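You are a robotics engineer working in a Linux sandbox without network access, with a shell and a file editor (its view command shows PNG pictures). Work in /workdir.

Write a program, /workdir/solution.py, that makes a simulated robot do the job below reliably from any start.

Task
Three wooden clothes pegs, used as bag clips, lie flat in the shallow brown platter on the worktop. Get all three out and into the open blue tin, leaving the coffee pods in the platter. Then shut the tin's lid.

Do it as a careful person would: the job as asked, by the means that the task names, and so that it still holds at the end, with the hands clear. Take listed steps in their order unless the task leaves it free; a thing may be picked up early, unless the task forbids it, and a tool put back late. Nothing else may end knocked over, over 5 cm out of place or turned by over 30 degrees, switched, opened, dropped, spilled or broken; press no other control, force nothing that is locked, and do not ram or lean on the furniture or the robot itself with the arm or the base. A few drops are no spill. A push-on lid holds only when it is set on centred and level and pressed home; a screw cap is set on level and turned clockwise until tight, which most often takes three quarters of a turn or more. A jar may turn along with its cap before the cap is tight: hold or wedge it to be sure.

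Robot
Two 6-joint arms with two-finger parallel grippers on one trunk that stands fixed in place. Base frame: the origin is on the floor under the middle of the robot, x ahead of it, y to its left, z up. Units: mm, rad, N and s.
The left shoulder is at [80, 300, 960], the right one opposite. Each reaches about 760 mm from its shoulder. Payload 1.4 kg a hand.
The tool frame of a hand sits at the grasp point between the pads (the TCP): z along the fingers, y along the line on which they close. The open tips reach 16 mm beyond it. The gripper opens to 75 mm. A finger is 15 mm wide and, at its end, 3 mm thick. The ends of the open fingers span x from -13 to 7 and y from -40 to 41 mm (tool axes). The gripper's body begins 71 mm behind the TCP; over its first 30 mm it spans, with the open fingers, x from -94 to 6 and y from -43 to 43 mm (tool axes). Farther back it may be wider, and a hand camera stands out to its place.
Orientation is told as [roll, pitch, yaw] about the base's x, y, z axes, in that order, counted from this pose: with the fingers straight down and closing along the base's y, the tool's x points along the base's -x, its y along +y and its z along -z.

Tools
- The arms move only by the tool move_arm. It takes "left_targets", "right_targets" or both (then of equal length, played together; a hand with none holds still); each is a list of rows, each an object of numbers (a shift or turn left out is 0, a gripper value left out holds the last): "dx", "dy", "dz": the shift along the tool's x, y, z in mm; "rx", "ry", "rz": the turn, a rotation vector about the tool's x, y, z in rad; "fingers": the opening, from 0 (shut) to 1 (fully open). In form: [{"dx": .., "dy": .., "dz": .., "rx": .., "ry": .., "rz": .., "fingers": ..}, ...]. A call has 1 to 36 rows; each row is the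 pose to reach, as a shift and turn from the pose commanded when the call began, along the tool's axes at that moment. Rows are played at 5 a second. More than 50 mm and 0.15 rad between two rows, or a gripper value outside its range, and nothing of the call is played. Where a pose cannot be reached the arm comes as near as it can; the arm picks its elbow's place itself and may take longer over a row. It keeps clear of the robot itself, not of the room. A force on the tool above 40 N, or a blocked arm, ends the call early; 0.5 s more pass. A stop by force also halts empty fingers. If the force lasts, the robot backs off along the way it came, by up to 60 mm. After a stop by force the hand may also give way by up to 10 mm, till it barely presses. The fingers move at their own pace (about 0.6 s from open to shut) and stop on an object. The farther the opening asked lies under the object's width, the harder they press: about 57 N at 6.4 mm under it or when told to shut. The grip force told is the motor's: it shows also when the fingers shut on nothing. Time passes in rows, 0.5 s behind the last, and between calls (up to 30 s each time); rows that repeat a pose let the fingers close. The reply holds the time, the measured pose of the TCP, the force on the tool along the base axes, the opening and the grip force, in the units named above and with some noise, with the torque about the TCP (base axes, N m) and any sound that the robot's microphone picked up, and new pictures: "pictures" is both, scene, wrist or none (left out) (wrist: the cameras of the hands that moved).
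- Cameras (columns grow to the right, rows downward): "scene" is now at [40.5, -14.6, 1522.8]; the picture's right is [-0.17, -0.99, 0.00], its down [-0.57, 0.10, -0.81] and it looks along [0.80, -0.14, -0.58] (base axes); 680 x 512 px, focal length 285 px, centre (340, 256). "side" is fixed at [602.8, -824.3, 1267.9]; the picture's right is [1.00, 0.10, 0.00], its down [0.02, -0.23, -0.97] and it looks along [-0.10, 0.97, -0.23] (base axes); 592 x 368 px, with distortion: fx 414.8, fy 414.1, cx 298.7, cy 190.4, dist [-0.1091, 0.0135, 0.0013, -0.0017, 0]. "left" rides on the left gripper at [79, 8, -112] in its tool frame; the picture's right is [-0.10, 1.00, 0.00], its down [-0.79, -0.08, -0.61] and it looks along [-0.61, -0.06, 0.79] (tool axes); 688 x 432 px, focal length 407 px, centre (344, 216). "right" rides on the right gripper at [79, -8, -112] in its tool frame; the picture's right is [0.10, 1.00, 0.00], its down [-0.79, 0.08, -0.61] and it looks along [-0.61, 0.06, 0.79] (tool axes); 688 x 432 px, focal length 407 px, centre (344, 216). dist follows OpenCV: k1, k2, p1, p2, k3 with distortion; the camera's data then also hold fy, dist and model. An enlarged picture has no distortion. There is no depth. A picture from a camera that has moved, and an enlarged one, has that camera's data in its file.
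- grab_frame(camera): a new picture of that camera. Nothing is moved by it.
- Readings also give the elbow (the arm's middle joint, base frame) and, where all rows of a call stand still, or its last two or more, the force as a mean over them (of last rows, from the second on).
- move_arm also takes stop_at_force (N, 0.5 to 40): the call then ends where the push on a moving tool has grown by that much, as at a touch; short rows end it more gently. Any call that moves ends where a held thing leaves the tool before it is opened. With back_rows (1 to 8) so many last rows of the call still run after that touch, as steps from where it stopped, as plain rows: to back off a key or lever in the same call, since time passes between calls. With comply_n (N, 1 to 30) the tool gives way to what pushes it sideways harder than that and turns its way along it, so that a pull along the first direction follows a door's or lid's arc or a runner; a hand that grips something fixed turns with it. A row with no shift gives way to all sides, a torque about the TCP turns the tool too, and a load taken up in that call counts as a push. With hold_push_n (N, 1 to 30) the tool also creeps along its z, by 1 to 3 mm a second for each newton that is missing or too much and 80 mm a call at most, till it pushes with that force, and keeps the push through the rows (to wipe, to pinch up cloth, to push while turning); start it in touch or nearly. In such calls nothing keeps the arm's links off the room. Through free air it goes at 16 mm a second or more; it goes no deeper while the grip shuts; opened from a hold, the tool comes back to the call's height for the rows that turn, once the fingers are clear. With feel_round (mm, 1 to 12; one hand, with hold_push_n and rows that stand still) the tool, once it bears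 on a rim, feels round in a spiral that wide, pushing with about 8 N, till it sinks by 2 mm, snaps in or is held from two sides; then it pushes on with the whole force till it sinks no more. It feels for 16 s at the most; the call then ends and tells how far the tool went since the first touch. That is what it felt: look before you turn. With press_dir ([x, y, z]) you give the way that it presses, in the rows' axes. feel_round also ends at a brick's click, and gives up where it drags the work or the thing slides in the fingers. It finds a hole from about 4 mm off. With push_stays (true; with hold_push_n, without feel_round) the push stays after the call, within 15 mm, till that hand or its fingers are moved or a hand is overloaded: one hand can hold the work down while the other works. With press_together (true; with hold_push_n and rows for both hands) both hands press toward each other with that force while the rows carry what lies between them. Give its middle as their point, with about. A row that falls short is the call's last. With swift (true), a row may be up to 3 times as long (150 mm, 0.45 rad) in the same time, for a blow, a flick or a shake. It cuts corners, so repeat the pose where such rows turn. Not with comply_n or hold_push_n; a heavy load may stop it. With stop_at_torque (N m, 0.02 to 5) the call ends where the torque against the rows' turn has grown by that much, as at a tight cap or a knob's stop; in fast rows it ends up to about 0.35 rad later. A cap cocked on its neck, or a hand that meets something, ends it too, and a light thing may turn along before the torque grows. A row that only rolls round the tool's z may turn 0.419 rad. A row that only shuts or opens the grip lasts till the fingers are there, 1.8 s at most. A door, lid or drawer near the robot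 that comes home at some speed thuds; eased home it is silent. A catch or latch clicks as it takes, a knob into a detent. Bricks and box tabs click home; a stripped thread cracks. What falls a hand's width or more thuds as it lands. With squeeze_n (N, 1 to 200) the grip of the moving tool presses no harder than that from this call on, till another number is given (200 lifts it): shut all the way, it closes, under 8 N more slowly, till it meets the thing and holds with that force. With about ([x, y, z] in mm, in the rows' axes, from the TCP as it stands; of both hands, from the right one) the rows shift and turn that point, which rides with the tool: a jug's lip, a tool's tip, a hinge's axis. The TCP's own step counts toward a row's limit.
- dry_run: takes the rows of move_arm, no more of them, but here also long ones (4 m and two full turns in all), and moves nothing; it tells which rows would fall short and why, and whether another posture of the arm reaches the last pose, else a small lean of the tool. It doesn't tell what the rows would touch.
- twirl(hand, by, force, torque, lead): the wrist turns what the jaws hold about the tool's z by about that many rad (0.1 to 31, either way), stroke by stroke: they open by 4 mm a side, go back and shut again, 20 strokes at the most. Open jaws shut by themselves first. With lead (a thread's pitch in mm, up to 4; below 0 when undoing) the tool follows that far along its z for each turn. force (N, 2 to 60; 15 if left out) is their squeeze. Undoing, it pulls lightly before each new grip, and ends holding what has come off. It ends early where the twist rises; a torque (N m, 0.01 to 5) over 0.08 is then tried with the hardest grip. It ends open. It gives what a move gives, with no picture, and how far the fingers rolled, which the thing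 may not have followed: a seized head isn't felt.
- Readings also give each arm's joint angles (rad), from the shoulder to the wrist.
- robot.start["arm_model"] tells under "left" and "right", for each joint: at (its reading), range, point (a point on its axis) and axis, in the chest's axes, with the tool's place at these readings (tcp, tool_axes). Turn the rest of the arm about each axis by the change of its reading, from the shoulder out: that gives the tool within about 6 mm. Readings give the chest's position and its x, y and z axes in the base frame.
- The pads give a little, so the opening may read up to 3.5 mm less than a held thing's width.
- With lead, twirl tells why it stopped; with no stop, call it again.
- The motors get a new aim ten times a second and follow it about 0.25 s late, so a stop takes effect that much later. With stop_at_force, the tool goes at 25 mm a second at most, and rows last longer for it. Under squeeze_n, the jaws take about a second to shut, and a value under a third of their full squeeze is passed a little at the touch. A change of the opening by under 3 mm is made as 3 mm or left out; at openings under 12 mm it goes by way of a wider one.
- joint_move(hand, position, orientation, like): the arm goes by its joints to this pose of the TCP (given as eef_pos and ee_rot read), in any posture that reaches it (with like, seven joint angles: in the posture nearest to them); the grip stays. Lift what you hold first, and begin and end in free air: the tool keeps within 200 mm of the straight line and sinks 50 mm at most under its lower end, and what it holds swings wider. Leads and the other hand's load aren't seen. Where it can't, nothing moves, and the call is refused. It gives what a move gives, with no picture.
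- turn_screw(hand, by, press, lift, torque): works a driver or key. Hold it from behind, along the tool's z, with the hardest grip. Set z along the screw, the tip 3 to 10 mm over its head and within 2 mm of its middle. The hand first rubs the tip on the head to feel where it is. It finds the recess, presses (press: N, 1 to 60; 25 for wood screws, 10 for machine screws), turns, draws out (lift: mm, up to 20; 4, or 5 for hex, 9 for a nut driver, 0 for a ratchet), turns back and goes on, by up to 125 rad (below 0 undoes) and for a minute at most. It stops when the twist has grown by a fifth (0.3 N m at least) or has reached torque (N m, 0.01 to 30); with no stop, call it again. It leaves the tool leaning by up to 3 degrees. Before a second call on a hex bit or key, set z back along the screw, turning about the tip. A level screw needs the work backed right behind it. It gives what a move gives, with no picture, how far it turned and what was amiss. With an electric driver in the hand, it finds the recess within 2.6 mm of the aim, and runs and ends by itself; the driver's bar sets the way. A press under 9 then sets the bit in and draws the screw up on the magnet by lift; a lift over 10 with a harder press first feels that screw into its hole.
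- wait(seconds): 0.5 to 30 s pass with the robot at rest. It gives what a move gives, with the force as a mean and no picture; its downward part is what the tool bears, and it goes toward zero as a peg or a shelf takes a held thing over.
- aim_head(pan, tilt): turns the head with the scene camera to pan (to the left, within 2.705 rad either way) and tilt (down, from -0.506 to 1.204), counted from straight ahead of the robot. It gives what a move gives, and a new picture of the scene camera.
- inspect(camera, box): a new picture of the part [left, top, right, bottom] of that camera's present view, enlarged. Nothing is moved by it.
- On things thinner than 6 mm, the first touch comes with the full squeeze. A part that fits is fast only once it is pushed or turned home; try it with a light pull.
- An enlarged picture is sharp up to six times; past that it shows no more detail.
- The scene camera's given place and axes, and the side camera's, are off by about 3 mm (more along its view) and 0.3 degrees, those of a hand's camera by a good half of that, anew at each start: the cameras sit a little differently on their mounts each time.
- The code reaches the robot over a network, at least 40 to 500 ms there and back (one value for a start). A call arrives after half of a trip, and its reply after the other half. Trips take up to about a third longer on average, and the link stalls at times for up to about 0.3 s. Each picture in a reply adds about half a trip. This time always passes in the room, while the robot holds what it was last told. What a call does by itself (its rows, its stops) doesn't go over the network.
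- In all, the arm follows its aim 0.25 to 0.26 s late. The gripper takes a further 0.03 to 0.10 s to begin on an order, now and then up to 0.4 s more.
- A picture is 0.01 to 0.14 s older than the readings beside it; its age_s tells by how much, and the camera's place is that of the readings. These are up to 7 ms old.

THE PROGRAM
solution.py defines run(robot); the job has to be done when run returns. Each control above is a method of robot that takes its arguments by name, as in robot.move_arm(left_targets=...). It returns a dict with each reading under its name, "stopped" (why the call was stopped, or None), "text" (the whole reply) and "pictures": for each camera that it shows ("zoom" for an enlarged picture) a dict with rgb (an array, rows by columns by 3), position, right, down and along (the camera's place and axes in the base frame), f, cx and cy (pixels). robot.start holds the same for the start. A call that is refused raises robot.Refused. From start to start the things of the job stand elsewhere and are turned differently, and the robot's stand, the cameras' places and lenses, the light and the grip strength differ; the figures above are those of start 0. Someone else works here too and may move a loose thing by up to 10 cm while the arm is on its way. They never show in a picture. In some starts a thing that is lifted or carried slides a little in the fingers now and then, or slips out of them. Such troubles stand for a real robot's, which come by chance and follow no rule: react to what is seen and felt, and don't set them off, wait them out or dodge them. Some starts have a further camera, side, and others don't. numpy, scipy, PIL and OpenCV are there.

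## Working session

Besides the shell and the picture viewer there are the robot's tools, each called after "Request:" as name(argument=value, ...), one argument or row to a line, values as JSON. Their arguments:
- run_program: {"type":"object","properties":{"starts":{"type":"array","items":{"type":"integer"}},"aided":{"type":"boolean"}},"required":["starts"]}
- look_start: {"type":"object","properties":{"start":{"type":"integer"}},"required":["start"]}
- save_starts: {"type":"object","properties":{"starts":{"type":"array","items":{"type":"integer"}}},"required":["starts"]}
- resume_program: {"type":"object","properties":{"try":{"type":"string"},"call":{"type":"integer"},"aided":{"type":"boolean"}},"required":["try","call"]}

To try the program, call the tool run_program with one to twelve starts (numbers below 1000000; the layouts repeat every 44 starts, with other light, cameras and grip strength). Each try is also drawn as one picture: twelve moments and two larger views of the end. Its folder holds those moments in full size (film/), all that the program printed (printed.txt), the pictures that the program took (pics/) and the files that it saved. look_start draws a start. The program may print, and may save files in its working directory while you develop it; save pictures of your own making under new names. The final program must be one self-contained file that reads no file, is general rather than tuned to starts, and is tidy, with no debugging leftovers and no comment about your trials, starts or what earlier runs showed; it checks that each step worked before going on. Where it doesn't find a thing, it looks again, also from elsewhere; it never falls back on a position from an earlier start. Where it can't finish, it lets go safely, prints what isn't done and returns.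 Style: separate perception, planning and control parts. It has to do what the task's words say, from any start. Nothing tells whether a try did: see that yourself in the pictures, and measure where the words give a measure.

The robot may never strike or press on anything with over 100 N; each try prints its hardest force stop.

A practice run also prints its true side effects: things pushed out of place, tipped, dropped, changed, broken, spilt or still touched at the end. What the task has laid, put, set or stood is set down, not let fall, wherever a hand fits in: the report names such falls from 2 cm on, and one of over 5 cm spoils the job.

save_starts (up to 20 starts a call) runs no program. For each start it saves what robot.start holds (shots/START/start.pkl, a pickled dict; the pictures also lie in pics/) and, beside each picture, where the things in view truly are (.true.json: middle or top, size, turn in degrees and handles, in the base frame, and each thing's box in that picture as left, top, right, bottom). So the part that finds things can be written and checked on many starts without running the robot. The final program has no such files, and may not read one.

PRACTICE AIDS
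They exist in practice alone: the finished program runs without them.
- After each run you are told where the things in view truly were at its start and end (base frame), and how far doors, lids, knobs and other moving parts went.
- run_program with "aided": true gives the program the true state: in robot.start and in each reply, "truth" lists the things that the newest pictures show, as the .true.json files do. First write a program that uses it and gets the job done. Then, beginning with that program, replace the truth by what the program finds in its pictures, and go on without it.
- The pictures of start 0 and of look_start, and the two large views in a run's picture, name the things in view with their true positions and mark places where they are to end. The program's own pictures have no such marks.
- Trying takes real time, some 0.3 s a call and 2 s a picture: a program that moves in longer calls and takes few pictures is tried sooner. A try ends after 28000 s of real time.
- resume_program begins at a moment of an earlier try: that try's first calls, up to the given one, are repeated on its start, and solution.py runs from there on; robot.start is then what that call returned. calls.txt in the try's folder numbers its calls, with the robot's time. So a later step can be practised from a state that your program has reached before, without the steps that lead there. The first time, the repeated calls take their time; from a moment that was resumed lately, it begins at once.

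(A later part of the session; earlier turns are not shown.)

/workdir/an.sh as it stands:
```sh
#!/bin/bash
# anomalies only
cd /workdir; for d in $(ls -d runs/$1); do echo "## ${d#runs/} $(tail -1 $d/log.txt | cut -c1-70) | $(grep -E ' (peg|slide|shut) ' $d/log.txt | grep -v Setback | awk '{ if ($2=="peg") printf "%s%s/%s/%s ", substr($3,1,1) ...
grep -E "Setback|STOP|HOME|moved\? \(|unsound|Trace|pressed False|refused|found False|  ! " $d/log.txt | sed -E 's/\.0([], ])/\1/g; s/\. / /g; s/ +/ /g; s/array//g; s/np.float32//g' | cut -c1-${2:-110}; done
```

Request:
run_program(
  starts=[170,144,100,140,177,178,179,180],
)

```text
start 170: the program ran to its end; ended at 375 s after 276 calls; force stops 0; side effects: none; picture: runs/057_start170/film.png
truly, at the start (base frame, mm): clothes peg middle [605.0, -55.0, 891.0], turned 0.0 degrees; soda tin middle [490.0, 163.0, 937.0], turned -51.0 degrees; clothes peg middle [602.0, -95.0, 891.0], turned 0.0 degrees; clothes peg middle [634.0, -148.0, 891.0], turned 8.0 degrees; soda tin lid middle [538.0, 201.0, 1040.0], turned to 105.0 degrees (shut 0.0, open 105.0); coffee maker switch middle [646.0, 310.0, 898.0], turned to -10.0 degrees (shut -10.0, open 10.0); cutlery drawer middle [600.0, -88.0, 728.0], slid to 0.0 (shut 0.0, open 368.0); baking cupboard door middle [425.0, 262.0, 494.0], turned to 0.0 degrees (shut 0.0, open 105.0); platter middle [660.0, -80.0, 899.0], turned 0.0 degrees; coffee jug middle [701.0, 362.0, 1010.0], turned 150.0 degrees; sink left door middle [425.0, -428.0, 494.0], turned to 0.0 degrees (shut 0.0, open 105.0); coffee pad middle [700.0, 500.0, 899.0], turned 0.0 degrees; coffee pod middle [700.0, -100.0, 897.0], turned 0.0 degrees; coffee pod middle [671.0, -50.0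, 897.0], turned 0.0 degrees
truly, at the end (base frame, mm): clothes peg middle [504.0, 172.0, 890.0], turned -50.0 degrees; soda tin middle [491.0, 162.0, 937.0], turned -51.0 degrees; clothes peg middle [489.0, 168.0, 889.0], turned -53.0 degrees; clothes peg middle [494.0, 152.0, 899.0], turned -169.0 degrees; soda tin lid middle [490.0, 161.0, 1000.0], turned to -0.0 degrees (shut 0.0, open 105.0); coffee maker switch middle [646.0, 310.0, 898.0], turned to -10.0 degrees (shut -10.0, open 10.0)
truly, parts that move: soda tin lid turns from 0 (shut) to 105 (open) degrees: 105 at the start, -0 to 105 on the way, -0 at the end; coffee maker switch turns from -10 (shut) to 10 (open) degrees: -10 at the start, -10 to -10 on the way, -10 at the end; cutlery drawer slides from 0 (shut) to 368 (open) mm: 0 at the start, 0 to 0 on the way, 0 at the end; baking cupboard door turns from 0 (shut) to 105 (open) degrees: 0 at the start, 0 to 0 on the way, 0 at the end; sink left door turns from 0 (shut) to 105 (open) degrees: 0 at the start, 0 to 0 on the way, 0 at the end; pod machine lid turns from 0 (shut) to 100 (open) degrees: -0 at the start, -0 to -0 on the way, -0 at the end; pod coffee machine cup key slides from 0 (shut) to 3 (open) mm: -0 at the start, -0 to -0 on the way, -0 at the end; kettle lid turns from 0 (shut) to 82 (open) degrees: -0 at the start, -0 to -0 on the way, -0 at the end

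start 144: the program ran to its end; ended at 416 s after 396 calls; force stops 0; side effects: none; picture: runs/057_start144/film.png
truly, at the start (base frame, mm): clothes peg middle [605.0, -5.0, 891.0], turned 0.0 degrees; soda tin middle [459.0, 224.0, 937.0], turned -4.0 degrees; clothes peg middle [602.0, -45.0, 891.0], turned 0.0 degrees; clothes peg middle [634.0, -98.0, 891.0], turned 8.0 degrees; soda tin lid middle [463.0, 285.0, 1040.0], turned to 105.0 degrees (shut 0.0, open 105.0); sink left door middle [425.0, -378.0, 494.0], turned to 0.0 degrees (shut 0.0, open 105.0); baking cupboard door middle [425.0, 312.0, 494.0], turned to 0.0 degrees (shut 0.0, open 105.0); cutlery drawer middle [600.0, -38.0, 728.0], slid to 0.0 (shut 0.0, open 368.0); platter middle [660.0, -30.0, 899.0], turned 0.0 degrees; coffee pod middle [671.0, 0.0, 897.0], turned 0.0 degrees
truly, at the end (base frame, mm): clothes peg middle [462.0, 221.0, 899.0], turned -1.0 degrees; soda tin middle [456.0, 225.0, 937.0], turned -3.0 degrees; clothes peg middle [451.0, 237.0, 890.0], turned -1.0 degrees; clothes peg middle [448.0, 222.0, 889.0], turned -1.0 degrees; soda tin lid middle [456.0, 223.0, 1000.0], turned to -0.0 degrees (shut 0.0, open 105.0); coffee maker switch middle [646.0, 360.0, 898.0], turned to -10.0 degrees (shut -10.0, open 10.0)
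truly, parts that move: soda tin lid turns from 0 (shut) to 105 (open) degrees: 105 at the start, -0 to 105 on the way, -0 at the end; sink left door turns from 0 (shut) to 105 (open) degrees: 0 at the start, 0 to 0 on the way, 0 at the end; baking cupboard door turns from 0 (shut) to 105 (open) degrees: 0 at the start, 0 to 0 on the way, 0 at the end; cutlery drawer slides from 0 (shut) to 368 (open) mm: 0 at the start, 0 to 0 on the way, 0 at the end; coffee maker switch turns from -10 (shut) to 10 (open) degrees: -10 at the start, -10 to -10 on the way, -10 at the end; pod machine lid turns from 0 (shut) to 100 (open) degrees: -0 at the start, -0 to -0 on the way, -0 at the end; pod coffee machine cup key slides from 0 (shut) to 3 (open) mm: -0 at the start, -0 to -0 on the way, -0 at the end; kettle lid turns from 0 (shut) to 82 (open) degrees: -0 at the start, -0 to -0 on the way, -0 at the end

start 100: the program ran to its end; ended at 505 s after 424 calls; force stops 0; side effects: none; picture: runs/057_start100/film.png
truly, at the start (base frame, mm): clothes peg middle [605.0, -5.0, 891.0], turned 0.0 degrees; soda tin middle [459.0, 224.0, 937.0], turned -4.0 degrees; clothes peg middle [602.0, -45.0, 891.0], turned 0.0 degrees; clothes peg middle [634.0, -98.0, 891.0], turned 8.0 degrees; soda tin lid middle [463.0, 285.0, 1040.0], turned to 105.0 degrees (shut 0.0, open 105.0); coffee maker switch middle [646.0, 360.0, 898.0], turned to -10.0 degrees (shut -10.0, open 10.0); sink left door middle [425.0, -378.0, 494.0], turned to 0.0 degrees (shut 0.0, open 105.0); baking cupboard door middle [425.0, 312.0, 494.0], turned to 0.0 degrees (shut 0.0, open 105.0); cutlery drawer middle [600.0, -38.0, 728.0], slid to 0.0 (shut 0.0, open 368.0); platter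 middle [660.0, -30.0, 899.0], turned 0.0 degrees; coffee pod middle [671.0, 0.0, 897.0], turned 0.0 degrees
truly, at the end (base frame, mm): clothes peg middle [455.0, 220.0, 889.0], turned -3.0 degrees; soda tin middle [458.0, 220.0, 937.0], turned -5.0 degrees; clothes peg middle [451.0, 242.0, 890.0], turned 14.0 degrees; clothes peg middle [451.0, 193.0, 889.0], turned -7.0 degrees; soda tin lid middle [458.0, 219.0, 1000.0], turned to -0.0 degrees (shut 0.0, open 105.0); coffee maker switch middle [646.0, 360.0, 898.0], turned to -10.0 degrees (shut -10.0, open 10.0)
truly, parts that move: soda tin lid turns from 0 (shut) to 105 (open) degrees: 105 at the start, -0 to 105 on the way, -0 at the end; coffee maker switch turns from -10 (shut) to 10 (open) degrees: -10 at the start, -10 to -10 on the way, -10 at the end; sink left door turns from 0 (shut) to 105 (open) degrees: 0 at the start, 0 to 0 on the way, 0 at the end; baking cupboard door turns from 0 (shut) to 105 (open) degrees: 0 at the start, 0 to 0 on the way, 0 at the end; cutlery drawer slides from 0 (shut) to 368 (open) mm: 0 at the start, 0 to 0 on the way, 0 at the end; pod machine lid turns from 0 (shut) to 100 (open) degrees: -0 at the start, -0 to -0 on the way, -0 at the end; pod coffee machine cup key slides from 0 (shut) to 3 (open) mm: -0 at the start, -0 to -0 on the way, -0 at the end; kettle lid turns from 0 (shut) to 82 (open) degrees: -0 at the start, -0 to -0 on the way, -0 at the end

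start 140: the program ran to its end; ended at 673 s after 547 calls; force stops 0; side effects: none; picture: runs/057_start140/film.png
truly, at the start (base frame, mm): clothes peg middle [755.0, 45.0, 891.0], turned 0.0 degrees; soda tin middle [591.0, 23.0, 937.0], turned 71.0 degrees; clothes peg middle [752.0, 5.0, 891.0], turned 0.0 degrees; clothes peg middle [784.0, -48.0, 891.0], turned 8.0 degrees; soda tin lid middle [534.0, 43.0, 1040.0], turned to 105.0 degrees (shut 0.0, open 105.0); sink left door middle [575.0, -328.0, 494.0], turned to 0.0 degrees (shut 0.0, open 105.0); baking cupboard door middle [575.0, 362.0, 494.0], turned to 0.0 degrees (shut 0.0, open 105.0)
truly, at the end (base frame, mm): clothes peg middle [596.0, 28.0, 889.0], turned 59.0 degrees; soda tin middle [595.0, 20.0, 937.0], turned 71.0 degrees; clothes peg middle [604.0, 15.0, 889.0], turned 60.0 degrees; clothes peg middle [609.0, 20.0, 899.0], turned 74.0 degrees; soda tin lid middle [596.0, 20.0, 1000.0], turned to -0.0 degrees (shut 0.0, open 105.0)
truly, parts that move: soda tin lid turns from 0 (shut) to 105 (open) degrees: 105 at the start, -0 to 105 on the way, -0 at the end; sink left door turns from 0 (shut) to 105 (open) degrees: 0 at the start, 0 to 0 on the way, 0 at the end; baking cupboard door turns from 0 (shut) to 105 (open) degrees: 0 at the start, 0 to 0 on the way, 0 at the end; pod machine lid turns from 0 (shut) to 100 (open) degrees: -0 at the start, -0 to -0 on the way, -0 at the end; cutlery drawer slides from 0 (shut) to 368 (open) mm: 0 at the start, 0 to 0 on the way, 0 at the end; coffee maker switch turns from -10 (shut) to 10 (open) degrees: -10 at the start, -10 to -10 on the way, -10 at the end

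start 177: the program ran to its end; ended at 402 s after 392 calls; force stops 0; side effects: none; picture: runs/057_start177/film.png
truly, at the start (base frame, mm): clothes peg middle [605.0, -5.0, 891.0], turned 0.0 degrees; soda tin middle [437.0, 30.0, 937.0], turned -142.0 degrees; clothes peg middle [602.0, -45.0, 891.0], turned 0.0 degrees; clothes peg middle [634.0, -98.0, 891.0], turned 8.0 degrees; soda tin lid middle [475.0, -18.0, 1040.0], turned to 105.0 degrees (shut 0.0, open 105.0); coffee maker switch middle [646.0, 360.0, 898.0], turned to -10.0 degrees (shut -10.0, open 10.0); baking cupboard door middle [425.0, 312.0, 494.0], turned to 0.0 degrees (shut 0.0, open 105.0); sink left door middle [425.0, -378.0, 494.0], turned to 0.0 degrees (shut 0.0, open 105.0); cutlery drawer middle [600.0, -38.0, 728.0], slid to 0.0 (shut 0.0, open 368.0); coffee jug middle [701.0, 412.0, 1010.0], turned 150.0 degrees; platter middle [660.0, -30.0, 899.0], turned 0.0 degrees
truly, at the end (base frame, mm): clothes peg middle [443.0, 30.0, 904.0], turned 36.0 degrees; soda tin middle [445.0, 35.0, 937.0], turned -141.0 degrees; clothes peg middle [449.0, 50.0, 899.0], turned -2.0 degrees; clothes peg middle [441.0, 32.0, 889.0], turned 53.0 degrees; soda tin lid middle [444.0, 37.0, 1000.0], turned to -0.0 degrees (shut 0.0, open 105.0); coffee maker switch middle [646.0, 360.0, 898.0], turned to -10.0 degrees (shut -10.0, open 10.0)
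truly, parts that move: soda tin lid turns from 0 (shut) to 105 (open) degrees: 105 at the start, -0 to 105 on the way, -0 at the end; coffee maker switch turns from -10 (shut) to 10 (open) degrees: -10 at the start, -10 to -10 on the way, -10 at the end; baking cupboard door turns from 0 (shut) to 105 (open) degrees: 0 at the start, 0 to 0 on the way, 0 at the end; sink left door turns from 0 (shut) to 105 (open) degrees: 0 at the start, 0 to 0 on the way, 0 at the end; cutlery drawer slides from 0 (shut) to 368 (open) mm: 0 at the start, 0 to 0 on the way, 0 at the end; pod machine lid turns from 0 (shut) to 100 (open) degrees: -0 at the start, -0 to -0 on the way, -0 at the end; kettle lid turns from 0 (shut) to 82 (open) degrees: -0 at the start, -0 to -0 on the way, -0 at the end

start 178: the program ran to its end; ended at 395 s after 385 calls; force stops 0; side effects: none; picture: runs/057_start178/film.png
truly, at the start (base frame, mm): clothes peg middle [555.0, 45.0, 891.0], turned 0.0 degrees; soda tin middle [386.0, 235.0, 937.0], turned 36.0 degrees; clothes peg middle [552.0, 5.0, 891.0], turned 0.0 degrees; clothes peg middle [584.0, -48.0, 891.0], turned 8.0 degrees; soda tin lid middle [352.0, 282.0, 1041.0], turned to 100.7 degrees (shut 0.0, open 105.0); coffee jug middle [651.0, 462.0, 1010.0], turned 150.0 degrees; sink left door middle [375.0, -328.0, 494.0], turned to 0.0 degrees (shut 0.0, open 105.0); baking cupboard door middle [375.0, 362.0, 494.0], turned to 0.0 degrees (shut 0.0, open 105.0); wooden board middle [710.0, -215.0, 887.0], turned -3.0 degrees; coffee pad middle [650.0, 600.0, 899.0], turned 0.0 degrees; cutlery drawer middle [550.0, 12.0, 728.0], slid to 0.0 (shut 0.0, open 368.0); platter middle [610.0, 20.0, 899.0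], turned 0.0 degrees
truly, at the end (base frame, mm): clothes peg middle [388.0, 222.0, 899.0], turned 43.0 degrees; soda tin middle [389.0, 231.0, 937.0], turned 37.0 degrees; clothes peg middle [388.0, 227.0, 889.0], turned 37.0 degrees; clothes peg middle [376.0, 248.0, 889.0], turned 45.0 degrees; soda tin lid middle [390.0, 230.0, 1000.0], turned to -0.0 degrees (shut 0.0, open 105.0); coffee maker switch middle [596.0, 410.0, 898.0], turned to -10.0 degrees (shut -10.0, open 10.0); coffee jug middle [651.0, 462.0, 1010.0], turned 150.0 degrees
truly, parts that move: soda tin lid turns from 0 (shut) to 105 (open) degrees: 100.7 at the start, -0 to 103.8 on the way, -0 at the end; sink left door turns from 0 (shut) to 105 (open) degrees: 0 at the start, 0 to 0 on the way, 0 at the end; baking cupboard door turns from 0 (shut) to 105 (open) degrees: 0 at the start, 0 to 0 on the way, 0 at the end; cutlery drawer slides from 0 (shut) to 368 (open) mm: 0 at the start, 0 to 0 on the way, 0 at the end; coffee maker switch turns from -10 (shut) to 10 (open) degrees: -10 at the start, -10 to -10 on the way, -10 at the end; pod machine lid turns from 0 (shut) to 100 (open) degrees: -0 at the start, -0 to -0 on the way, -0 at the end; kettle lid turns from 0 (shut) to 82 (open) degrees: -0 at the start, -0 to -0 on the way, -0 at the end; pod coffee machine cup key slides from 0 (shut) to 3 (open) mm: -0 at the start, -0 to -0 on the way, -0 at the end

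start 179: the program ran to its end; ended at 326 s after 285 calls; force stops 0; side effects: none; picture: runs/057_start179/film.png
truly, at the start (base frame, mm): clothes peg middle [605.0, -55.0, 891.0], turned 0.0 degrees; soda tin middle [467.0, 142.0, 937.0], turned -48.0 degrees; clothes peg middle [602.0, -95.0, 891.0], turned 0.0 degrees; clothes peg middle [634.0, -148.0, 891.0], turned 8.0 degrees; soda tin lid middle [512.0, 182.0, 1040.0], turned to 105.0 degrees (shut 0.0, open 105.0); cutlery drawer middle [600.0, -88.0, 728.0], slid to 0.0 (shut 0.0, open 368.0); baking cupboard door middle [425.0, 262.0, 494.0], turned to 0.0 degrees (shut 0.0, open 105.0); platter middle [660.0, -80.0, 899.0], turned 0.0 degrees; coffee jug middle [701.0, 362.0, 1010.0], turned 150.0 degrees; sink left door middle [425.0, -428.0, 494.0], turned to 0.0 degrees (shut 0.0, open 105.0); coffee pod middle [700.0, -100.0, 897.0], turned 0.0 degrees; coffee pod middle [671.0, -50.0, 897.0], turned 0.0 degrees; coffee pad middle [700.0, 500.0, 899.0], turned 0.0 degrees
truly, at the end (base frame, mm): clothes peg middle [465.0, 148.0, 889.0], turned -49.0 degrees; soda tin middle [467.0, 142.0, 937.0], turned -48.0 degrees; clothes peg middle [470.0, 141.0, 899.0], turned -47.0 degrees; clothes peg middle [485.0, 147.0, 890.0], turned 135.0 degrees; soda tin lid middle [466.0, 141.0, 1000.0], turned to -0.0 degrees (shut 0.0, open 105.0); coffee maker switch middle [646.0, 310.0, 898.0], turned to -10.0 degrees (shut -10.0, open 10.0)
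truly, parts that move: soda tin lid turns from 0 (shut) to 105 (open) degrees: 105 at the start, -0 to 105 on the way, -0 at the end; cutlery drawer slides from 0 (shut) to 368 (open) mm: 0 at the start, 0 to 0 on the way, 0 at the end; baking cupboard door turns from 0 (shut) to 105 (open) degrees: 0 at the start, 0 to 0 on the way, 0 at the end; sink left door turns from 0 (shut) to 105 (open) degrees: 0 at the start, 0 to 0 on the way, 0 at the end; coffee maker switch turns from -10 (shut) to 10 (open) degrees: -10 at the start, -10 to -10 on the way, -10 at the end; pod machine lid turns from 0 (shut) to 100 (open) degrees: -0 at the start, -0 to -0 on the way, -0 at the end; pod coffee machine cup key slides from 0 (shut) to 3 (open) mm: -0 at the start, -0 to -0 on the way, -0 at the end; kettle lid turns from 0 (shut) to 82 (open) degrees: -0 at the start, -0 to -0 on the way, -0 at the end

start 180: the program ran to its end; ended at 442 s after 403 calls; force stops 0; side effects: none; picture: runs/057_start180/film.png
truly, at the start (base frame, mm): clothes peg middle [605.0, -5.0, 891.0], turned 0.0 degrees; soda tin middle [425.0, 73.0, 937.0], turned -133.0 degrees; clothes peg middle [602.0, -45.0, 891.0], turned 0.0 degrees; clothes peg middle [634.0, -98.0, 891.0], turned 8.0 degrees; soda tin lid middle [470.0, 32.0, 1040.0], turned to 105.0 degrees (shut 0.0, open 105.0); sink left door middle [425.0, -378.0, 494.0], turned to 0.0 degrees (shut 0.0, open 105.0); baking cupboard door middle [425.0, 312.0, 494.0], turned to 0.0 degrees (shut 0.0, open 105.0); cutlery drawer middle [600.0, -38.0, 728.0], slid to 0.0 (shut 0.0, open 368.0); coffee jug middle [701.0, 412.0, 1010.0], turned 150.0 degrees; platter middle [660.0, -30.0, 899.0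], turned 0.0 degrees
truly, at the end (base frame, mm): clothes peg middle [426.0, 71.0, 889.0], turned 42.0 degrees; soda tin middle [428.0, 73.0, 937.0], turned -130.0 degrees; clothes peg middle [449.0, 48.0, 890.0], turned 47.0 degrees; clothes peg middle [443.0, 62.0, 890.0], turned 44.0 degrees; soda tin lid middle [427.0, 74.0, 1000.0], turned to -0.0 degrees (shut 0.0, open 105.0); coffee maker switch middle [646.0, 360.0, 898.0], turned to -10.0 degrees (shut -10.0, open 10.0)
truly, parts that move: soda tin lid turns from 0 (shut) to 105 (open) degrees: 105 at the start, -0 to 105 on the way, -0 at the end; sink left door turns from 0 (shut) to 105 (open) degrees: 0 at the start, 0 to 0 on the way, 0 at the end; baking cupboard door turns from 0 (shut) to 105 (open) degrees: 0 at the start, 0 to 0 on the way, 0 at the end; cutlery drawer slides from 0 (shut) to 368 (open) mm: 0 at the start, 0 to 0 on the way, 0 at the end; coffee maker switch turns from -10 (shut) to 10 (open) degrees: -10 at the start, -10 to -10 on the way, -10 at the end; pod machine lid turns from 0 (shut) to 100 (open) degrees: -0 at the start, -0 to -0 on the way, -0 at the end; pod coffee machine cup key slides from 0 (shut) to 3 (open) mm: -0 at the start, -0 to -0 on the way, -0 at the end; kettle lid turns from 0 (shut) to 82 (open) degrees: -0 at the start, -0 to -0 on the way, -0 at the end
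```

```bash
cd /workdir && ./an.sh '057*' 130
```

```text
## 057_start100 502 The pegs are in the tin and its lid is shut. | l1/61/30 l0/73/33 l59/56/30 l4/99/33 St Ll5 
34 moved? (([ 6.5, -47.1]), 9, 105) [4174, 34, 10405]
34 Setback: the tin has been moved
## 057_start140 671 The pegs are in the tin and its lid is shut. | St Sp r25/241/69 r8/302/70 r16/299/70 Sp St Ll112 Ll135 
596 STOP 488 stopped in row 3 (left hand): the arm was blocked (hand on something outside); the commanded pose is now the measured
596 pressed False [ 1.1 0.4 16.9] wrist [1.14, 0.81, 1.47] [ 96 104 40.] 19 [[133 -4 -1 21 1 -1 -5 17 4.]]
## 057_start144 413 The pegs are in the tin and its lid is shut. | l1/61/31 l4/123/38 l57/60/30 l1/145/34 St Ll5 
31 moved? (([95 , 39.5]), 22, 105) [1701, 0, 10629]
31 Setback: the tin has been moved
## 057_start170 371 The pegs are in the tin and its lid is shut. | l1/58/30 l11/57/30 r1/389/103 Ll11 
## 057_start177 400 The pegs are in the tin and its lid is shut. | r1/162/39 r39/188/40 r268/178/33 Lr10 
259 ! 251 right hand out of reach, approached as far as the arm can: row 2 (row 2: the arm is stretched; short by 6 mm and 0 rad)
390 ! 381 right hand out of reach, approached as far as the arm can: row 1 (row 1: joint 4 at its end (1 is at the shoulder); shor
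## 057_start178 392 The pegs are in the tin and its lid is shut. | l6/52/29 l0/67/29 l0/67/33 l6/88/32 Ll5 
35 ! 27 left hand out of reach, approached as far as the arm can: row 8 (row 8: the arm can't take that pose from this posture; sh
35 Setback: the arm did not get there: out of reach
## 057_start179 324 The pegs are in the tin and its lid is shut. | l1/59/30 l9/58/31 r0/382/94 Ll8 
## 057_start180 439 The pegs are in the tin and its lid is shut. | r11/186/39 r1/222/70 r2/227/39 Lr11 
```

```bash
cd /workdir && grep -v tracked runs/057_start140/log.txt | tail -24 | cut -c1-200; echo; grep -h "pressed" runs/0{39,40,42,57}*/log.txt | awk '{$1=""; print}' | sed -E 's/ +/ /g' | awk -F'wrist' '{print $2}' | sed -E 's/.*\] \[/[/;' | head -0; for d in runs/0{39,40,42,57}*; do grep -h "pressed" $d/log.txt | sed -E "s/ +/ /g; s|^|${d#runs/} |"; done | awk '{n=index($0,"[["); s=substr($0,n+2); split(s,a," "); print a[1]+0, $0}' | sort -n -r | head -14 | cut -c1-170
```

```text
477 slide tin [  0.3 208.5   0. ] right True 20 [3.  1.  0.  0.1]
477   viewpoint True 1 [ 15.1  -3.2 -41.5  -0.   -0.    0. ]
489   sight tin [ -7. -11.   0.] [-0.   0.   0.4] 0.85 [24413, 24411, 24412]
500   at edge [-0.3  0.2  1.1]
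507   pinch 7.6 [-1.   0.4 -1.5]
522   slid [ 0.2 -0.1  1.7]
539    worktop 0.19 [ -31.5 -289.5]
539 scene [593.8  19.6] 163 105 [809.2  18.9] [] 2 stowed 3
539 shut left True 112
549   viewpoint True 21 [-150.    -5.6   57.8   -0.     0.     0. ]
555   sight tin [-4. -0. -0.] [-0.5  1.2  0.1] 0.94 [39147, 39148, 39131]
572   touch True [ 1.1 -1.1 13.4]
596    STOP 488 stopped in row 3 (left hand): the arm was blocked (hand on something outside); the commanded pose is now the measured one
596   pressed False [ 1.1  0.4 16.9] wrist [1.14, 0.81, 1.47] [ 96. 104.  40.] 19 [[133.  -4.  -1.  21.   1.  -1.  -5.  17.   4.]]
608    worktop 0.2 [ -33.  -289.5]
608 scene [597.1  20.2] 162 0 [809.7  19.1] [] 2 stowed 3
608 shut left True 135
617   viewpoint True 27 [-124.5  110.8   42.6    0.     0.1    0. ]
621   sight tin [-1.  1.  1.] [0.4 0.7 1.6] 0.77 [27578, 27585, 27589]
638   touch True [1.4 0.3 5.4]
660   pressed True [-1.6 -0.7  4.3] wrist [1.16, -0.76, -1.36] [107.  94.  41.] 15 [[105.  -6.   0.  11.   1.  -1.  -9.  12.  -3.]]
671    worktop 0.2 [ -33.  -289.5]
671 scene [596.8  19.8] 162 0 [809.5  18.8] [] 3 stowed 3
671 The pegs are in the tin and its lid is shut.

133 057_start140 596 pressed False [ 1.1 0.4 16.9] wrist [1.14, 0.81, 1.47] [ 96. 104. 40.] 19 [[133. -4. -1. 21. 1. -1. -5. 17. 4.]]
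105 057_start140 660 pressed True [-1.6 -0.7 4.3] wrist [1.16, -0.76, -1.36] [107. 94. 41.] 15 [[105. -6. 0. 11. 1. -1. -9. 12. -3.]]
105 040_start140 592 pressed True [-0. 3.1 9.5] wrist [1.01, 0.67, 1.16] [108. 106. 39.] 15 [[105. -4. 2. 12. 2. -1. -9. 13. 4.]]
84 042_start159 364 pressed True [9.2 5.8 2. ] wrist [0.68, 0.52, -0.0] [87. 86. 17.] 12 [[84. -4. 0. 11. 5. 1. -7. 17. 2.]]
70 039_start133 606 pressed True [-1.3 1.1 9. ] wrist [0.36, 0.18, 1.77] [79. 80. 13.] 10 [[70. -0. -0. 14. 3. 3. -7. 13. 3.]]
63 057_start180 429 pressed True [-0.8 1.9 8.8] wrist [0.35, 0.18, 1.78] [78. 79. 13.] 9 [[63. -1. -3. 13. 1. 2. -7. 9. 2.]]
63 042_start168 374 pressed True [ 1.8 -1.8 15.4] wrist [0.82, -0.6, -0.37] [ 95. 101. 27.] 9 [[63. 2. 3. 10. 3. 1. -7. 9. -2.]]
63 040_start149 346 pressed True [-9.3 6.4 15.6] wrist [0.35, -0.18, -1.77] [78. 79. 13.] 9 [[63. 1. 0. 13. 1. -2. -7. 7. -3.]]
56 057_start177 387 pressed True [ 0.6 -0.4 10.6] wrist [0.36, 0.18, 1.77] [79. 80. 13.] 8 [[56. -0. -1. 11. 1. 2. -6. 8. 2.]]
49 042_start160 354 pressed True [-9.9 -8.4 7.4] wrist [0.39, -0.01, 1.17] [78. 39. 15.] 7 [[49. 1. -1. 12. 1. 3. -6. 6. 2.]]
49 039_start136 352 pressed True [-0.7 -0.3 7. ] wrist [0.59, 0.36, 0.6] [82. 83. 24.] 7 [[49. -8. -6. 4. 1. 1. -7. 6. 2.]]
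42 057_start100 492 pressed True [-1.9 0.4 6.3] wrist [0.23, -0.22, -1.16] [20. 79. 13.] 6 [[42. 0. 2. 12. 1. -1. -6. 5. -1.]]
42 042_start158 505 pressed True [-1.1 0.4 10.9] wrist [0.24, 0.05, -1.03] [38. 28. 8.] 6 [[42. -4. 3. 8. 1. -1. -5. 5. -1.]]
42 040_start150 390 pressed True [3.9 0.7 7.2] wrist [0.24, 0.12, 1.16] [32. 62. 11.] 6 [[42. -0. -2. 16. 3. 0. -5. 9. 2.]]
```

Request:
run_program(
  starts=[184,228,272,316,189,233,198,242,203,247,215,259],
)

```text
start 184: the program ran to its end; ended at 575 s after 458 calls; force stops 0; side effects: none; picture: runs/058_start184/film.png
truly, at the start (base frame, mm): clothes peg middle [755.0, 45.0, 891.0], turned 0.0 degrees; soda tin middle [591.0, 23.0, 937.0], turned 71.0 degrees; clothes peg middle [752.0, 5.0, 891.0], turned 0.0 degrees; clothes peg middle [784.0, -48.0, 891.0], turned 8.0 degrees; soda tin lid middle [534.0, 43.0, 1040.0], turned to 105.0 degrees (shut 0.0, open 105.0); coffee maker switch middle [796.0, 410.0, 898.0], turned to -10.0 degrees (shut -10.0, open 10.0); sink left door middle [575.0, -328.0, 494.0], turned to 0.0 degrees (shut 0.0, open 105.0); baking cupboard door middle [575.0, 362.0, 494.0], turned to 0.0 degrees (shut 0.0, open 105.0)
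truly, at the end (base frame, mm): clothes peg middle [564.0, 21.0, 890.0], turned 86.0 degrees; soda tin middle [590.0, 21.0, 937.0], turned 72.0 degrees; clothes peg middle [606.0, 10.0, 889.0], turned 47.0 degrees; clothes peg middle [578.0, 28.0, 890.0], turned 86.0 degrees; soda tin lid middle [533.0, 40.0, 1040.0], turned to 104.3 degrees (shut 0.0, open 105.0)
truly, parts that move: soda tin lid turns from 0 (shut) to 105 (open) degrees: 105 at the start, 104.3 to 105 on the way, 104.3 at the end; coffee maker switch turns from -10 (shut) to 10 (open) degrees: -10 at the start, -10 to -10 on the way, -10 at the end; sink left door turns from 0 (shut) to 105 (open) degrees: 0 at the start, 0 to 0 on the way, 0 at the end; baking cupboard door turns from 0 (shut) to 105 (open) degrees: 0 at the start, 0 to 0 on the way, 0 at the end; pod machine lid turns from 0 (shut) to 100 (open) degrees: -0 at the start, -0 to -0 on the way, -0 at the end; cutlery drawer slides from 0 (shut) to 368 (open) mm: 0 at the start, 0 to 0 on the way, 0 at the end

start 228: the program ran to its end; ended at 696 s after 534 calls; force stops 0; side effects: none; picture: runs/058_start228/film.png
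truly, at the start (base frame, mm): clothes peg middle [755.0, 45.0, 891.0], turned 0.0 degrees; soda tin middle [591.0, 23.0, 937.0], turned 71.0 degrees; clothes peg middle [752.0, 5.0, 891.0], turned 0.0 degrees; clothes peg middle [784.0, -48.0, 891.0], turned 8.0 degrees; soda tin lid middle [534.0, 43.0, 1040.0], turned to 105.0 degrees (shut 0.0, open 105.0); sink left door middle [575.0, -328.0, 494.0], turned to 0.0 degrees (shut 0.0, open 105.0); baking cupboard door middle [575.0, 362.0, 494.0], turned to 0.0 degrees (shut 0.0, open 105.0)
truly, at the end (base frame, mm): clothes peg middle [620.0, 4.0, 890.0], turned 73.0 degrees; soda tin middle [590.0, 22.0, 937.0], turned 73.0 degrees; clothes peg middle [571.0, 31.0, 889.0], turned 64.0 degrees; clothes peg middle [590.0, 38.0, 904.0], turned -17.0 degrees; soda tin lid middle [591.0, 21.0, 1000.0], turned to -0.0 degrees (shut 0.0, open 105.0)
truly, parts that move: soda tin lid turns from 0 (shut) to 105 (open) degrees: 105 at the start, -0 to 105 on the way, -0 at the end; sink left door turns from 0 (shut) to 105 (open) degrees: 0 at the start, 0 to 0 on the way, 0 at the end; baking cupboard door turns from 0 (shut) to 105 (open) degrees: 0 at the start, 0 to 0 on the way, 0 at the end; pod machine lid turns from 0 (shut) to 100 (open) degrees: -0 at the start, -0 to -0 on the way, -0 at the end; coffee maker switch turns from -10 (shut) to 10 (open) degrees: -10 at the start, -10 to -10 on the way, -10 at the end; cutlery drawer slides from 0 (shut) to 368 (open) mm: 0 at the start, 0 to 0 on the way, 0 at the end

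start 272: the program ran to its end; ended at 813 s after 572 calls; force stops 0; side effects: none; picture: runs/058_start272/film.png
truly, at the start (base frame, mm): clothes peg middle [755.0, 45.0, 891.0], turned 0.0 degrees; soda tin middle [591.0, 23.0, 937.0], turned 71.0 degrees; clothes peg middle [752.0, 5.0, 891.0], turned 0.0 degrees; clothes peg middle [784.0, -48.0, 891.0], turned 8.0 degrees; soda tin lid middle [534.0, 43.0, 1040.0], turned to 105.0 degrees (shut 0.0, open 105.0); sink left door middle [575.0, -328.0, 494.0], turned to 0.0 degrees (shut 0.0, open 105.0); baking cupboard door middle [575.0, 362.0, 494.0], turned to 0.0 degrees (shut 0.0, open 105.0)
truly, at the end (base frame, mm): clothes peg middle [607.0, 15.0, 889.0], turned 51.0 degrees; soda tin middle [591.0, 21.0, 937.0], turned 72.0 degrees; clothes peg middle [600.0, 57.0, 896.0], turned 165.0 degrees; clothes peg middle [620.0, 6.0, 897.0], turned 72.0 degrees; soda tin lid middle [592.0, 21.0, 1000.0], turned to -0.0 degrees (shut 0.0, open 105.0)
truly, parts that move: soda tin lid turns from 0 (shut) to 105 (open) degrees: 105 at the start, -0 to 105 on the way, -0 at the end; sink left door turns from 0 (shut) to 105 (open) degrees: 0 at the start, 0 to 0 on the way, 0 at the end; baking cupboard door turns from 0 (shut) to 105 (open) degrees: 0 at the start, 0 to 0 on the way, 0 at the end; pod machine lid turns from 0 (shut) to 100 (open) degrees: -0 at the start, -0 to -0 on the way, -0 at the end; cutlery drawer slides from 0 (shut) to 368 (open) mm: 0 at the start, 0 to 0 on the way, 0 at the end

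start 316: the program ran to its end; ended at 678 s after 541 calls; force stops 0; side effects: none; picture: runs/058_start316/film.png
truly, at the start (base frame, mm): clothes peg middle [755.0, 45.0, 891.0], turned 0.0 degrees; soda tin middle [591.0, 23.0, 937.0], turned 71.0 degrees; clothes peg middle [752.0, 5.0, 891.0], turned 0.0 degrees; clothes peg middle [784.0, -48.0, 891.0], turned 8.0 degrees; soda tin lid middle [534.0, 43.0, 1040.0], turned to 105.0 degrees (shut 0.0, open 105.0); coffee maker switch middle [796.0, 410.0, 898.0], turned to -10.0 degrees (shut -10.0, open 10.0); sink left door middle [575.0, -328.0, 494.0], turned to 0.0 degrees (shut 0.0, open 105.0); baking cupboard door middle [575.0, 362.0, 494.0], turned to 0.0 degrees (shut 0.0, open 105.0)
truly, at the end (base frame, mm): clothes peg middle [590.0, 13.0, 889.0], turned 47.0 degrees; soda tin middle [590.0, 12.0, 937.0], turned 70.0 degrees; clothes peg middle [596.0, 19.0, 899.0], turned 27.0 degrees; clothes peg middle [601.0, -1.0, 890.0], turned 38.0 degrees; soda tin lid middle [591.0, 11.0, 1000.0], turned to -0.0 degrees (shut 0.0, open 105.0)
truly, parts that move: soda tin lid turns from 0 (shut) to 105 (open) degrees: 105 at the start, -0 to 105 on the way, -0 at the end; coffee maker switch turns from -10 (shut) to 10 (open) degrees: -10 at the start, -10 to -10 on the way, -10 at the end; sink left door turns from 0 (shut) to 105 (open) degrees: 0 at the start, 0 to 0 on the way, 0 at the end; baking cupboard door turns from 0 (shut) to 105 (open) degrees: 0 at the start, 0 to 0 on the way, 0 at the end; pod machine lid turns from 0 (shut) to 100 (open) degrees: -0 at the start, -0 to -0 on the way, -0 at the end; cutlery drawer slides from 0 (shut) to 368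 (open) mm: 0 at the start, 0 to 0 on the way, 0 at the end; pod coffee machine cup key slides from 0 (shut) to 3 (open) mm: -0 at the start, -0 to -0 on the way, -0 at the end

start 189: the program ran to its end; ended at 446 s after 306 calls; force stops 0; side effects: none; picture: runs/058_start189/film.png
truly, at the start (base frame, mm): clothes peg middle [805.0, -105.0, 891.0], turned 0.0 degrees; soda tin middle [629.0, 82.0, 937.0], turned -133.0 degrees; clothes peg middle [802.0, -145.0, 891.0], turned 0.0 degrees; clothes peg middle [834.0, -198.0, 891.0], turned 8.0 degrees; soda tin lid middle [673.0, 40.0, 1040.0], turned to 105.0 degrees (shut 0.0, open 105.0); coffee maker switch middle [846.0, 260.0, 898.0], turned to -10.0 degrees (shut -10.0, open 10.0)
truly, at the end (base frame, mm): clothes peg middle [625.0, 101.0, 917.0], turned -44.0 degrees; soda tin middle [628.0, 83.0, 937.0], turned -134.0 degrees; clothes peg middle [616.0, 76.0, 889.0], turned -9.0 degrees; clothes peg middle [646.0, 97.0, 890.0], turned -44.0 degrees; soda tin lid middle [627.0, 84.0, 1000.0], turned to -0.0 degrees (shut 0.0, open 105.0)
truly, parts that move: soda tin lid turns from 0 (shut) to 105 (open) degrees: 105 at the start, -0 to 105 on the way, -0 at the end; coffee maker switch turns from -10 (shut) to 10 (open) degrees: -10 at the start, -10 to -10 on the way, -10 at the end; cutlery drawer slides from 0 (shut) to 368 (open) mm: 0 at the start, 0 to 0 on the way, 0 at the end; pod machine lid turns from 0 (shut) to 100 (open) degrees: -0 at the start, -0 to -0 on the way, -0 at the end; pod coffee machine cup key slides from 0 (shut) to 3 (open) mm: -0 at the start, -0 to -0 on the way, -0 at the end

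start 233: the program ran to its end; ended at 559 s after 365 calls; force stops 0; side effects: none; picture: runs/058_start233/film.png
truly, at the start (base frame, mm): clothes peg middle [805.0, -105.0, 891.0], turned 0.0 degrees; soda tin middle [629.0, 82.0, 937.0], turned -133.0 degrees; clothes peg middle [802.0, -145.0, 891.0], turned 0.0 degrees; clothes peg middle [834.0, -198.0, 891.0], turned 8.0 degrees; soda tin lid middle [673.0, 40.0, 1040.0], turned to 105.0 degrees (shut 0.0, open 105.0); coffee maker switch middle [846.0, 260.0, 898.0], turned to -10.0 degrees (shut -10.0, open 10.0)
truly, at the end (base frame, mm): clothes peg middle [660.0, 65.0, 895.0], turned 51.0 degrees; soda tin middle [634.0, 83.0, 937.0], turned -129.0 degrees; clothes peg middle [636.0, 70.0, 889.0], turned 90.0 degrees; clothes peg middle [623.0, 76.0, 889.0], turned 92.0 degrees; soda tin lid middle [632.0, 84.0, 1000.0], turned to -0.0 degrees (shut 0.0, open 105.0)
truly, parts that move: soda tin lid turns from 0 (shut) to 105 (open) degrees: 105 at the start, -0 to 105 on the way, -0 at the end; coffee maker switch turns from -10 (shut) to 10 (open) degrees: -10 at the start, -10 to -10 on the way, -10 at the end; cutlery drawer slides from 0 (shut) to 368 (open) mm: 0 at the start, 0 to 0 on the way, 0 at the end; pod machine lid turns from 0 (shut) to 100 (open) degrees: -0 at the start, -0 to -0 on the way, -0 at the end

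start 198: the program ran to its end; ended at 653 s after 574 calls; force stops 0; side effects: none; picture: runs/058_start198/film.png
truly, at the start (base frame, mm): clothes peg middle [755.0, 45.0, 891.0], turned 0.0 degrees; soda tin middle [575.0, 40.0, 937.0], turned 108.0 degrees; clothes peg middle [752.0, 5.0, 891.0], turned 0.0 degrees; clothes peg middle [784.0, -48.0, 891.0], turned 8.0 degrees; soda tin lid middle [517.0, 21.0, 1040.0], turned to 105.0 degrees (shut 0.0, open 105.0); coffee maker switch middle [796.0, 410.0, 898.0], turned to -10.0 degrees (shut -10.0, open 10.0); sink left door middle [575.0, -328.0, 494.0], turned to 0.0 degrees (shut 0.0, open 105.0); baking cupboard door middle [575.0, 362.0, 494.0], turned to 0.0 degrees (shut 0.0, open 105.0)
truly, at the end (base frame, mm): clothes peg middle [596.0, 60.0, 890.0], turned -78.0 degrees; soda tin middle [573.0, 46.0, 937.0], turned 105.0 degrees; clothes peg middle [576.0, 54.0, 889.0], turned -72.0 degrees; clothes peg middle [554.0, 32.0, 890.0], turned -56.0 degrees; soda tin lid middle [574.0, 46.0, 1000.0], turned to -0.0 degrees (shut 0.0, open 105.0)
truly, parts that move: soda tin lid turns from 0 (shut) to 105 (open) degrees: 105 at the start, -0 to 105 on the way, -0 at the end; coffee maker switch turns from -10 (shut) to 10 (open) degrees: -10 at the start, -10 to -10 on the way, -10 at the end; sink left door turns from 0 (shut) to 105 (open) degrees: 0 at the start, 0 to 0 on the way, 0 at the end; baking cupboard door turns from 0 (shut) to 105 (open) degrees: 0 at the start, 0 to 0 on the way, 0 at the end; cutlery drawer slides from 0 (shut) to 368 (open) mm: 0 at the start, 0 to 0 on the way, 0 at the end; pod machine lid turns from 0 (shut) to 100 (open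) degrees: -0 at the start, -0 to -0 on the way, -0 at the end; pod coffee machine cup key slides from 0 (shut) to 3 (open) mm: -0 at the start, -0 to -0 on the way, -0 at the end

start 242: the program ran to its end; ended at 707 s after 549 calls; force stops 0; side effects: none; picture: runs/058_start242/film.png
truly, at the start (base frame, mm): clothes peg middle [755.0, 45.0, 891.0], turned 0.0 degrees; soda tin middle [575.0, 40.0, 937.0], turned 108.0 degrees; clothes peg middle [752.0, 5.0, 891.0], turned 0.0 degrees; clothes peg middle [784.0, -48.0, 891.0], turned 8.0 degrees; soda tin lid middle [517.0, 21.0, 1040.0], turned to 105.0 degrees (shut 0.0, open 105.0); coffee maker switch middle [796.0, 410.0, 898.0], turned to -10.0 degrees (shut -10.0, open 10.0); sink left door middle [575.0, -328.0, 494.0], turned to 0.0 degrees (shut 0.0, open 105.0); baking cupboard door middle [575.0, 362.0, 494.0], turned to 0.0 degrees (shut 0.0, open 105.0)
truly, at the end (base frame, mm): clothes peg middle [598.0, 40.0, 889.0], turned 111.0 degrees; soda tin middle [569.0, 33.0, 937.0], turned 106.0 degrees; clothes peg middle [562.0, 30.0, 890.0], turned 88.0 degrees; clothes peg middle [569.0, 8.0, 909.0], turned 24.0 degrees; soda tin lid middle [570.0, 34.0, 1000.0], turned to -0.0 degrees (shut 0.0, open 105.0)
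truly, parts that move: soda tin lid turns from 0 (shut) to 105 (open) degrees: 105 at the start, -0 to 105 on the way, -0 at the end; coffee maker switch turns from -10 (shut) to 10 (open) degrees: -10 at the start, -10 to -10 on the way, -10 at the end; sink left door turns from 0 (shut) to 105 (open) degrees: 0 at the start, 0 to 0 on the way, 0 at the end; baking cupboard door turns from 0 (shut) to 105 (open) degrees: 0 at the start, 0 to 0 on the way, 0 at the end; pod machine lid turns from 0 (shut) to 100 (open) degrees: -0 at the start, -0 to -0 on the way, -0 at the end; cutlery drawer slides from 0 (shut) to 368 (open) mm: 0 at the start, 0 to 0 on the way, 0 at the end

start 203: the program ran to its end; ended at 415 s after 354 calls; force stops 0; side effects: none; picture: runs/058_start203/film.png
truly, at the start (base frame, mm): clothes peg middle [707.0, -290.0, 891.0], turned -45.0 degrees; soda tin middle [587.0, -156.0, 937.0], turned -126.0 degrees; clothes peg middle [677.0, -316.0, 891.0], turned -45.0 degrees; clothes peg middle [662.0, -376.0, 891.0], turned -37.0 degrees; soda tin lid middle [636.0, -191.0, 1040.0], turned to 105.0 degrees (shut 0.0, open 105.0); cutlery drawer middle [681.0, -310.0, 728.0], slid to 0.0 (shut 0.0, open 368.0); sink left door middle [316.0, -426.0, 494.0], turned to 0.0 degrees (shut 0.0, open 105.0); platter middle [728.0, -346.0, 899.0], turned -45.0 degrees; wooden board middle [633.0, -583.0, 887.0], turned -48.0 degrees; coffee pod middle [742.0, -389.0, 897.0], turned -45.0 degrees
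truly, at the end (base frame, mm): clothes peg middle [580.0, -160.0, 890.0], turned 45.0 degrees; soda tin middle [586.0, -156.0, 937.0], turned -127.0 degrees; clothes peg middle [568.0, -143.0, 889.0], turned 35.0 degrees; clothes peg middle [592.0, -170.0, 889.0], turned 48.0 degrees; soda tin lid middle [585.0, -155.0, 1000.0], turned to -0.0 degrees (shut 0.0, open 105.0)
truly, parts that move: soda tin lid turns from 0 (shut) to 105 (open) degrees: 105 at the start, -0 to 105 on the way, -0 at the end; cutlery drawer slides from 0 (shut) to 368 (open) mm: 0 at the start, 0 to 0 on the way, 0 at the end; sink left door turns from 0 (shut) to 105 (open) degrees: 0 at the start, 0 to 0 on the way, 0 at the end; pod machine lid turns from 0 (shut) to 100 (open) degrees: -0 at the start, -0 to -0 on the way, -0 at the end; kettle lid turns from 0 (shut) to 82 (open) degrees: -0 at the start, -0 to -0 on the way, -0 at the end; coffee maker switch turns from -10 (shut) to 10 (open) degrees: -10 at the start, -10 to -10 on the way, -10 at the end

start 247: the program ran to its end; ended at 425 s after 390 calls; force stops 0; side effects: none; picture: runs/058_start247/film.png
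truly, at the start (base frame, mm): clothes peg middle [707.0, -290.0, 891.0], turned -45.0 degrees; soda tin middle [587.0, -156.0, 937.0], turned -126.0 degrees; clothes peg middle [677.0, -316.0, 891.0], turned -45.0 degrees; clothes peg middle [662.0, -376.0, 891.0], turned -37.0 degrees; soda tin lid middle [636.0, -191.0, 1040.0], turned to 105.0 degrees (shut 0.0, open 105.0); cutlery drawer middle [681.0, -310.0, 728.0], slid to 0.0 (shut 0.0, open 368.0); sink left door middle [316.0, -426.0, 494.0], turned to 0.0 degrees (shut 0.0, open 105.0); platter middle [728.0, -346.0, 899.0], turned -45.0 degrees; wooden board middle [633.0, -583.0, 887.0], turned -48.0 degrees; coffee pod middle [742.0, -389.0, 897.0], turned -45.0 degrees
truly, at the end (base frame, mm): clothes peg middle [597.0, -157.0, 898.0], turned 42.0 degrees; soda tin middle [584.0, -155.0, 937.0], turned -128.0 degrees; clothes peg middle [598.0, -169.0, 890.0], turned 40.0 degrees; clothes peg middle [582.0, -156.0, 889.0], turned 47.0 degrees; soda tin lid middle [583.0, -154.0, 1000.0], turned to -0.0 degrees (shut 0.0, open 105.0); wooden board middle [633.0, -583.0, 887.0], turned -48.0 degrees
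truly, parts that move: soda tin lid turns from 0 (shut) to 105 (open) degrees: 105 at the start, -0 to 105 on the way, -0 at the end; cutlery drawer slides from 0 (shut) to 368 (open) mm: 0 at the start, 0 to 0 on the way, 0 at the end; sink left door turns from 0 (shut) to 105 (open) degrees: 0 at the start, 0 to 0 on the way, 0 at the end; pod machine lid turns from 0 (shut) to 100 (open) degrees: -0 at the start, -0 to -0 on the way, -0 at the end; kettle lid turns from 0 (shut) to 82 (open) degrees: -0 at the start, -0 to -0 on the way, -0 at the end; coffee maker switch turns from -10 (shut) to 10 (open) degrees: -10 at the start, -10 to -10 on the way, -10 at the end

start 215: the program ran to its end; ended at 476 s after 463 calls; force stops 0; side effects: none; picture: runs/058_start215/film.png
truly, at the start (base frame, mm): clothes peg middle [705.0, 195.0, 891.0], turned 0.0 degrees; soda tin middle [529.0, 152.0, 937.0], turned 66.0 degrees; clothes peg middle [702.0, 155.0, 891.0], turned 0.0 degrees; clothes peg middle [734.0, 102.0, 891.0], turned 8.0 degrees; soda tin lid middle [474.0, 177.0, 1040.0], turned to 105.0 degrees (shut 0.0, open 105.0); cutlery drawer middle [700.0, 162.0, 728.0], slid to 0.0 (shut 0.0, open 368.0); platter middle [760.0, 170.0, 899.0], turned 0.0 degrees; coffee pod middle [771.0, 200.0, 897.0], turned 0.0 degrees; coffee pod middle [800.0, 150.0, 897.0], turned 0.0 degrees; sink left door middle [525.0, -178.0, 494.0], turned to 0.0 degrees (shut 0.0, open 105.0); coffee pod middle [817.0, 200.0, 897.0], turned 0.0 degrees
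truly, at the end (base frame, mm): clothes peg middle [510.0, 148.0, 889.0], turned 65.0 degrees; soda tin middle [526.0, 148.0, 937.0], turned 68.0 degrees; clothes peg middle [528.0, 148.0, 889.0], turned 63.0 degrees; clothes peg middle [542.0, 136.0, 889.0], turned 55.0 degrees; soda tin lid middle [527.0, 147.0, 1000.0], turned to -0.0 degrees (shut 0.0, open 105.0)
truly, parts that move: soda tin lid turns from 0 (shut) to 105 (open) degrees: 105 at the start, -0 to 105 on the way, -0 at the end; cutlery drawer slides from 0 (shut) to 368 (open) mm: 0 at the start, 0 to 0 on the way, 0 at the end; sink left door turns from 0 (shut) to 105 (open) degrees: 0 at the start, 0 to 0 on the way, 0 at the end; coffee maker switch turns from -10 (shut) to 10 (open) degrees: -10 at the start, -10 to -10 on the way, -10 at the end; pod machine lid turns from 0 (shut) to 100 (open) degrees: -0 at the start, -0 to -0 on the way, -0 at the end; pod coffee machine cup key slides from 0 (shut) to 3 (open) mm: -0 at the start, -0 to -0 on the way, -0 at the end; kettle lid turns from 0 (shut) to 82 (open) degrees: -0 at the start, -0 to -0 on the way, -0 at the end

start 259: the program ran to its end; ended at 599 s after 481 calls; force stops 0; side effects: none; picture: runs/058_start259/film.png
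truly, at the start (base frame, mm): clothes peg middle [705.0, 195.0, 891.0], turned 0.0 degrees; soda tin middle [529.0, 152.0, 937.0], turned 66.0 degrees; clothes peg middle [702.0, 155.0, 891.0], turned 0.0 degrees; clothes peg middle [734.0, 102.0, 891.0], turned 8.0 degrees; soda tin lid middle [474.0, 177.0, 1040.0], turned to 105.0 degrees (shut 0.0, open 105.0); cutlery drawer middle [700.0, 162.0, 728.0], slid to 0.0 (shut 0.0, open 368.0); platter middle [760.0, 170.0, 899.0], turned 0.0 degrees; coffee pod middle [771.0, 200.0, 897.0], turned 0.0 degrees; sink left door middle [525.0, -178.0, 494.0], turned to 0.0 degrees (shut 0.0, open 105.0); coffee pod middle [800.0, 150.0, 897.0], turned 0.0 degrees; coffee pod middle [817.0, 200.0, 897.0], turned 0.0 degrees
truly, at the end (base frame, mm): clothes peg middle [525.0, 145.0, 890.0], turned 75.0 degrees; soda tin middle [527.0, 147.0, 937.0], turned 70.0 degrees; clothes peg middle [539.0, 135.0, 890.0], turned 73.0 degrees; clothes peg middle [558.0, 134.0, 890.0], turned 69.0 degrees; soda tin lid middle [529.0, 146.0, 1000.0], turned to -0.0 degrees (shut 0.0, open 105.0)
truly, parts that move: soda tin lid turns from 0 (shut) to 105 (open) degrees: 105 at the start, -0 to 105 on the way, -0 at the end; cutlery drawer slides from 0 (shut) to 368 (open) mm: 0 at the start, 0 to 0 on the way, 0 at the end; sink left door turns from 0 (shut) to 105 (open) degrees: 0 at the start, 0 to 0 on the way, 0 at the end; pod machine lid turns from 0 (shut) to 100 (open) degrees: -0 at the start, -0 to -0 on the way, -0 at the end; pod coffee machine cup key slides from 0 (shut) to 3 (open) mm: -0 at the start, -0 to -0 on the way, -0 at the end; kettle lid turns from 0 (shut) to 82 (open) degrees: -0 at the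 start, -0 to -0 on the way, -0 at the end; coffee maker switch turns from -10 (shut) to 10 (open) degrees: -10 at the start, -10 to -10 on the way, -10 at the end
```

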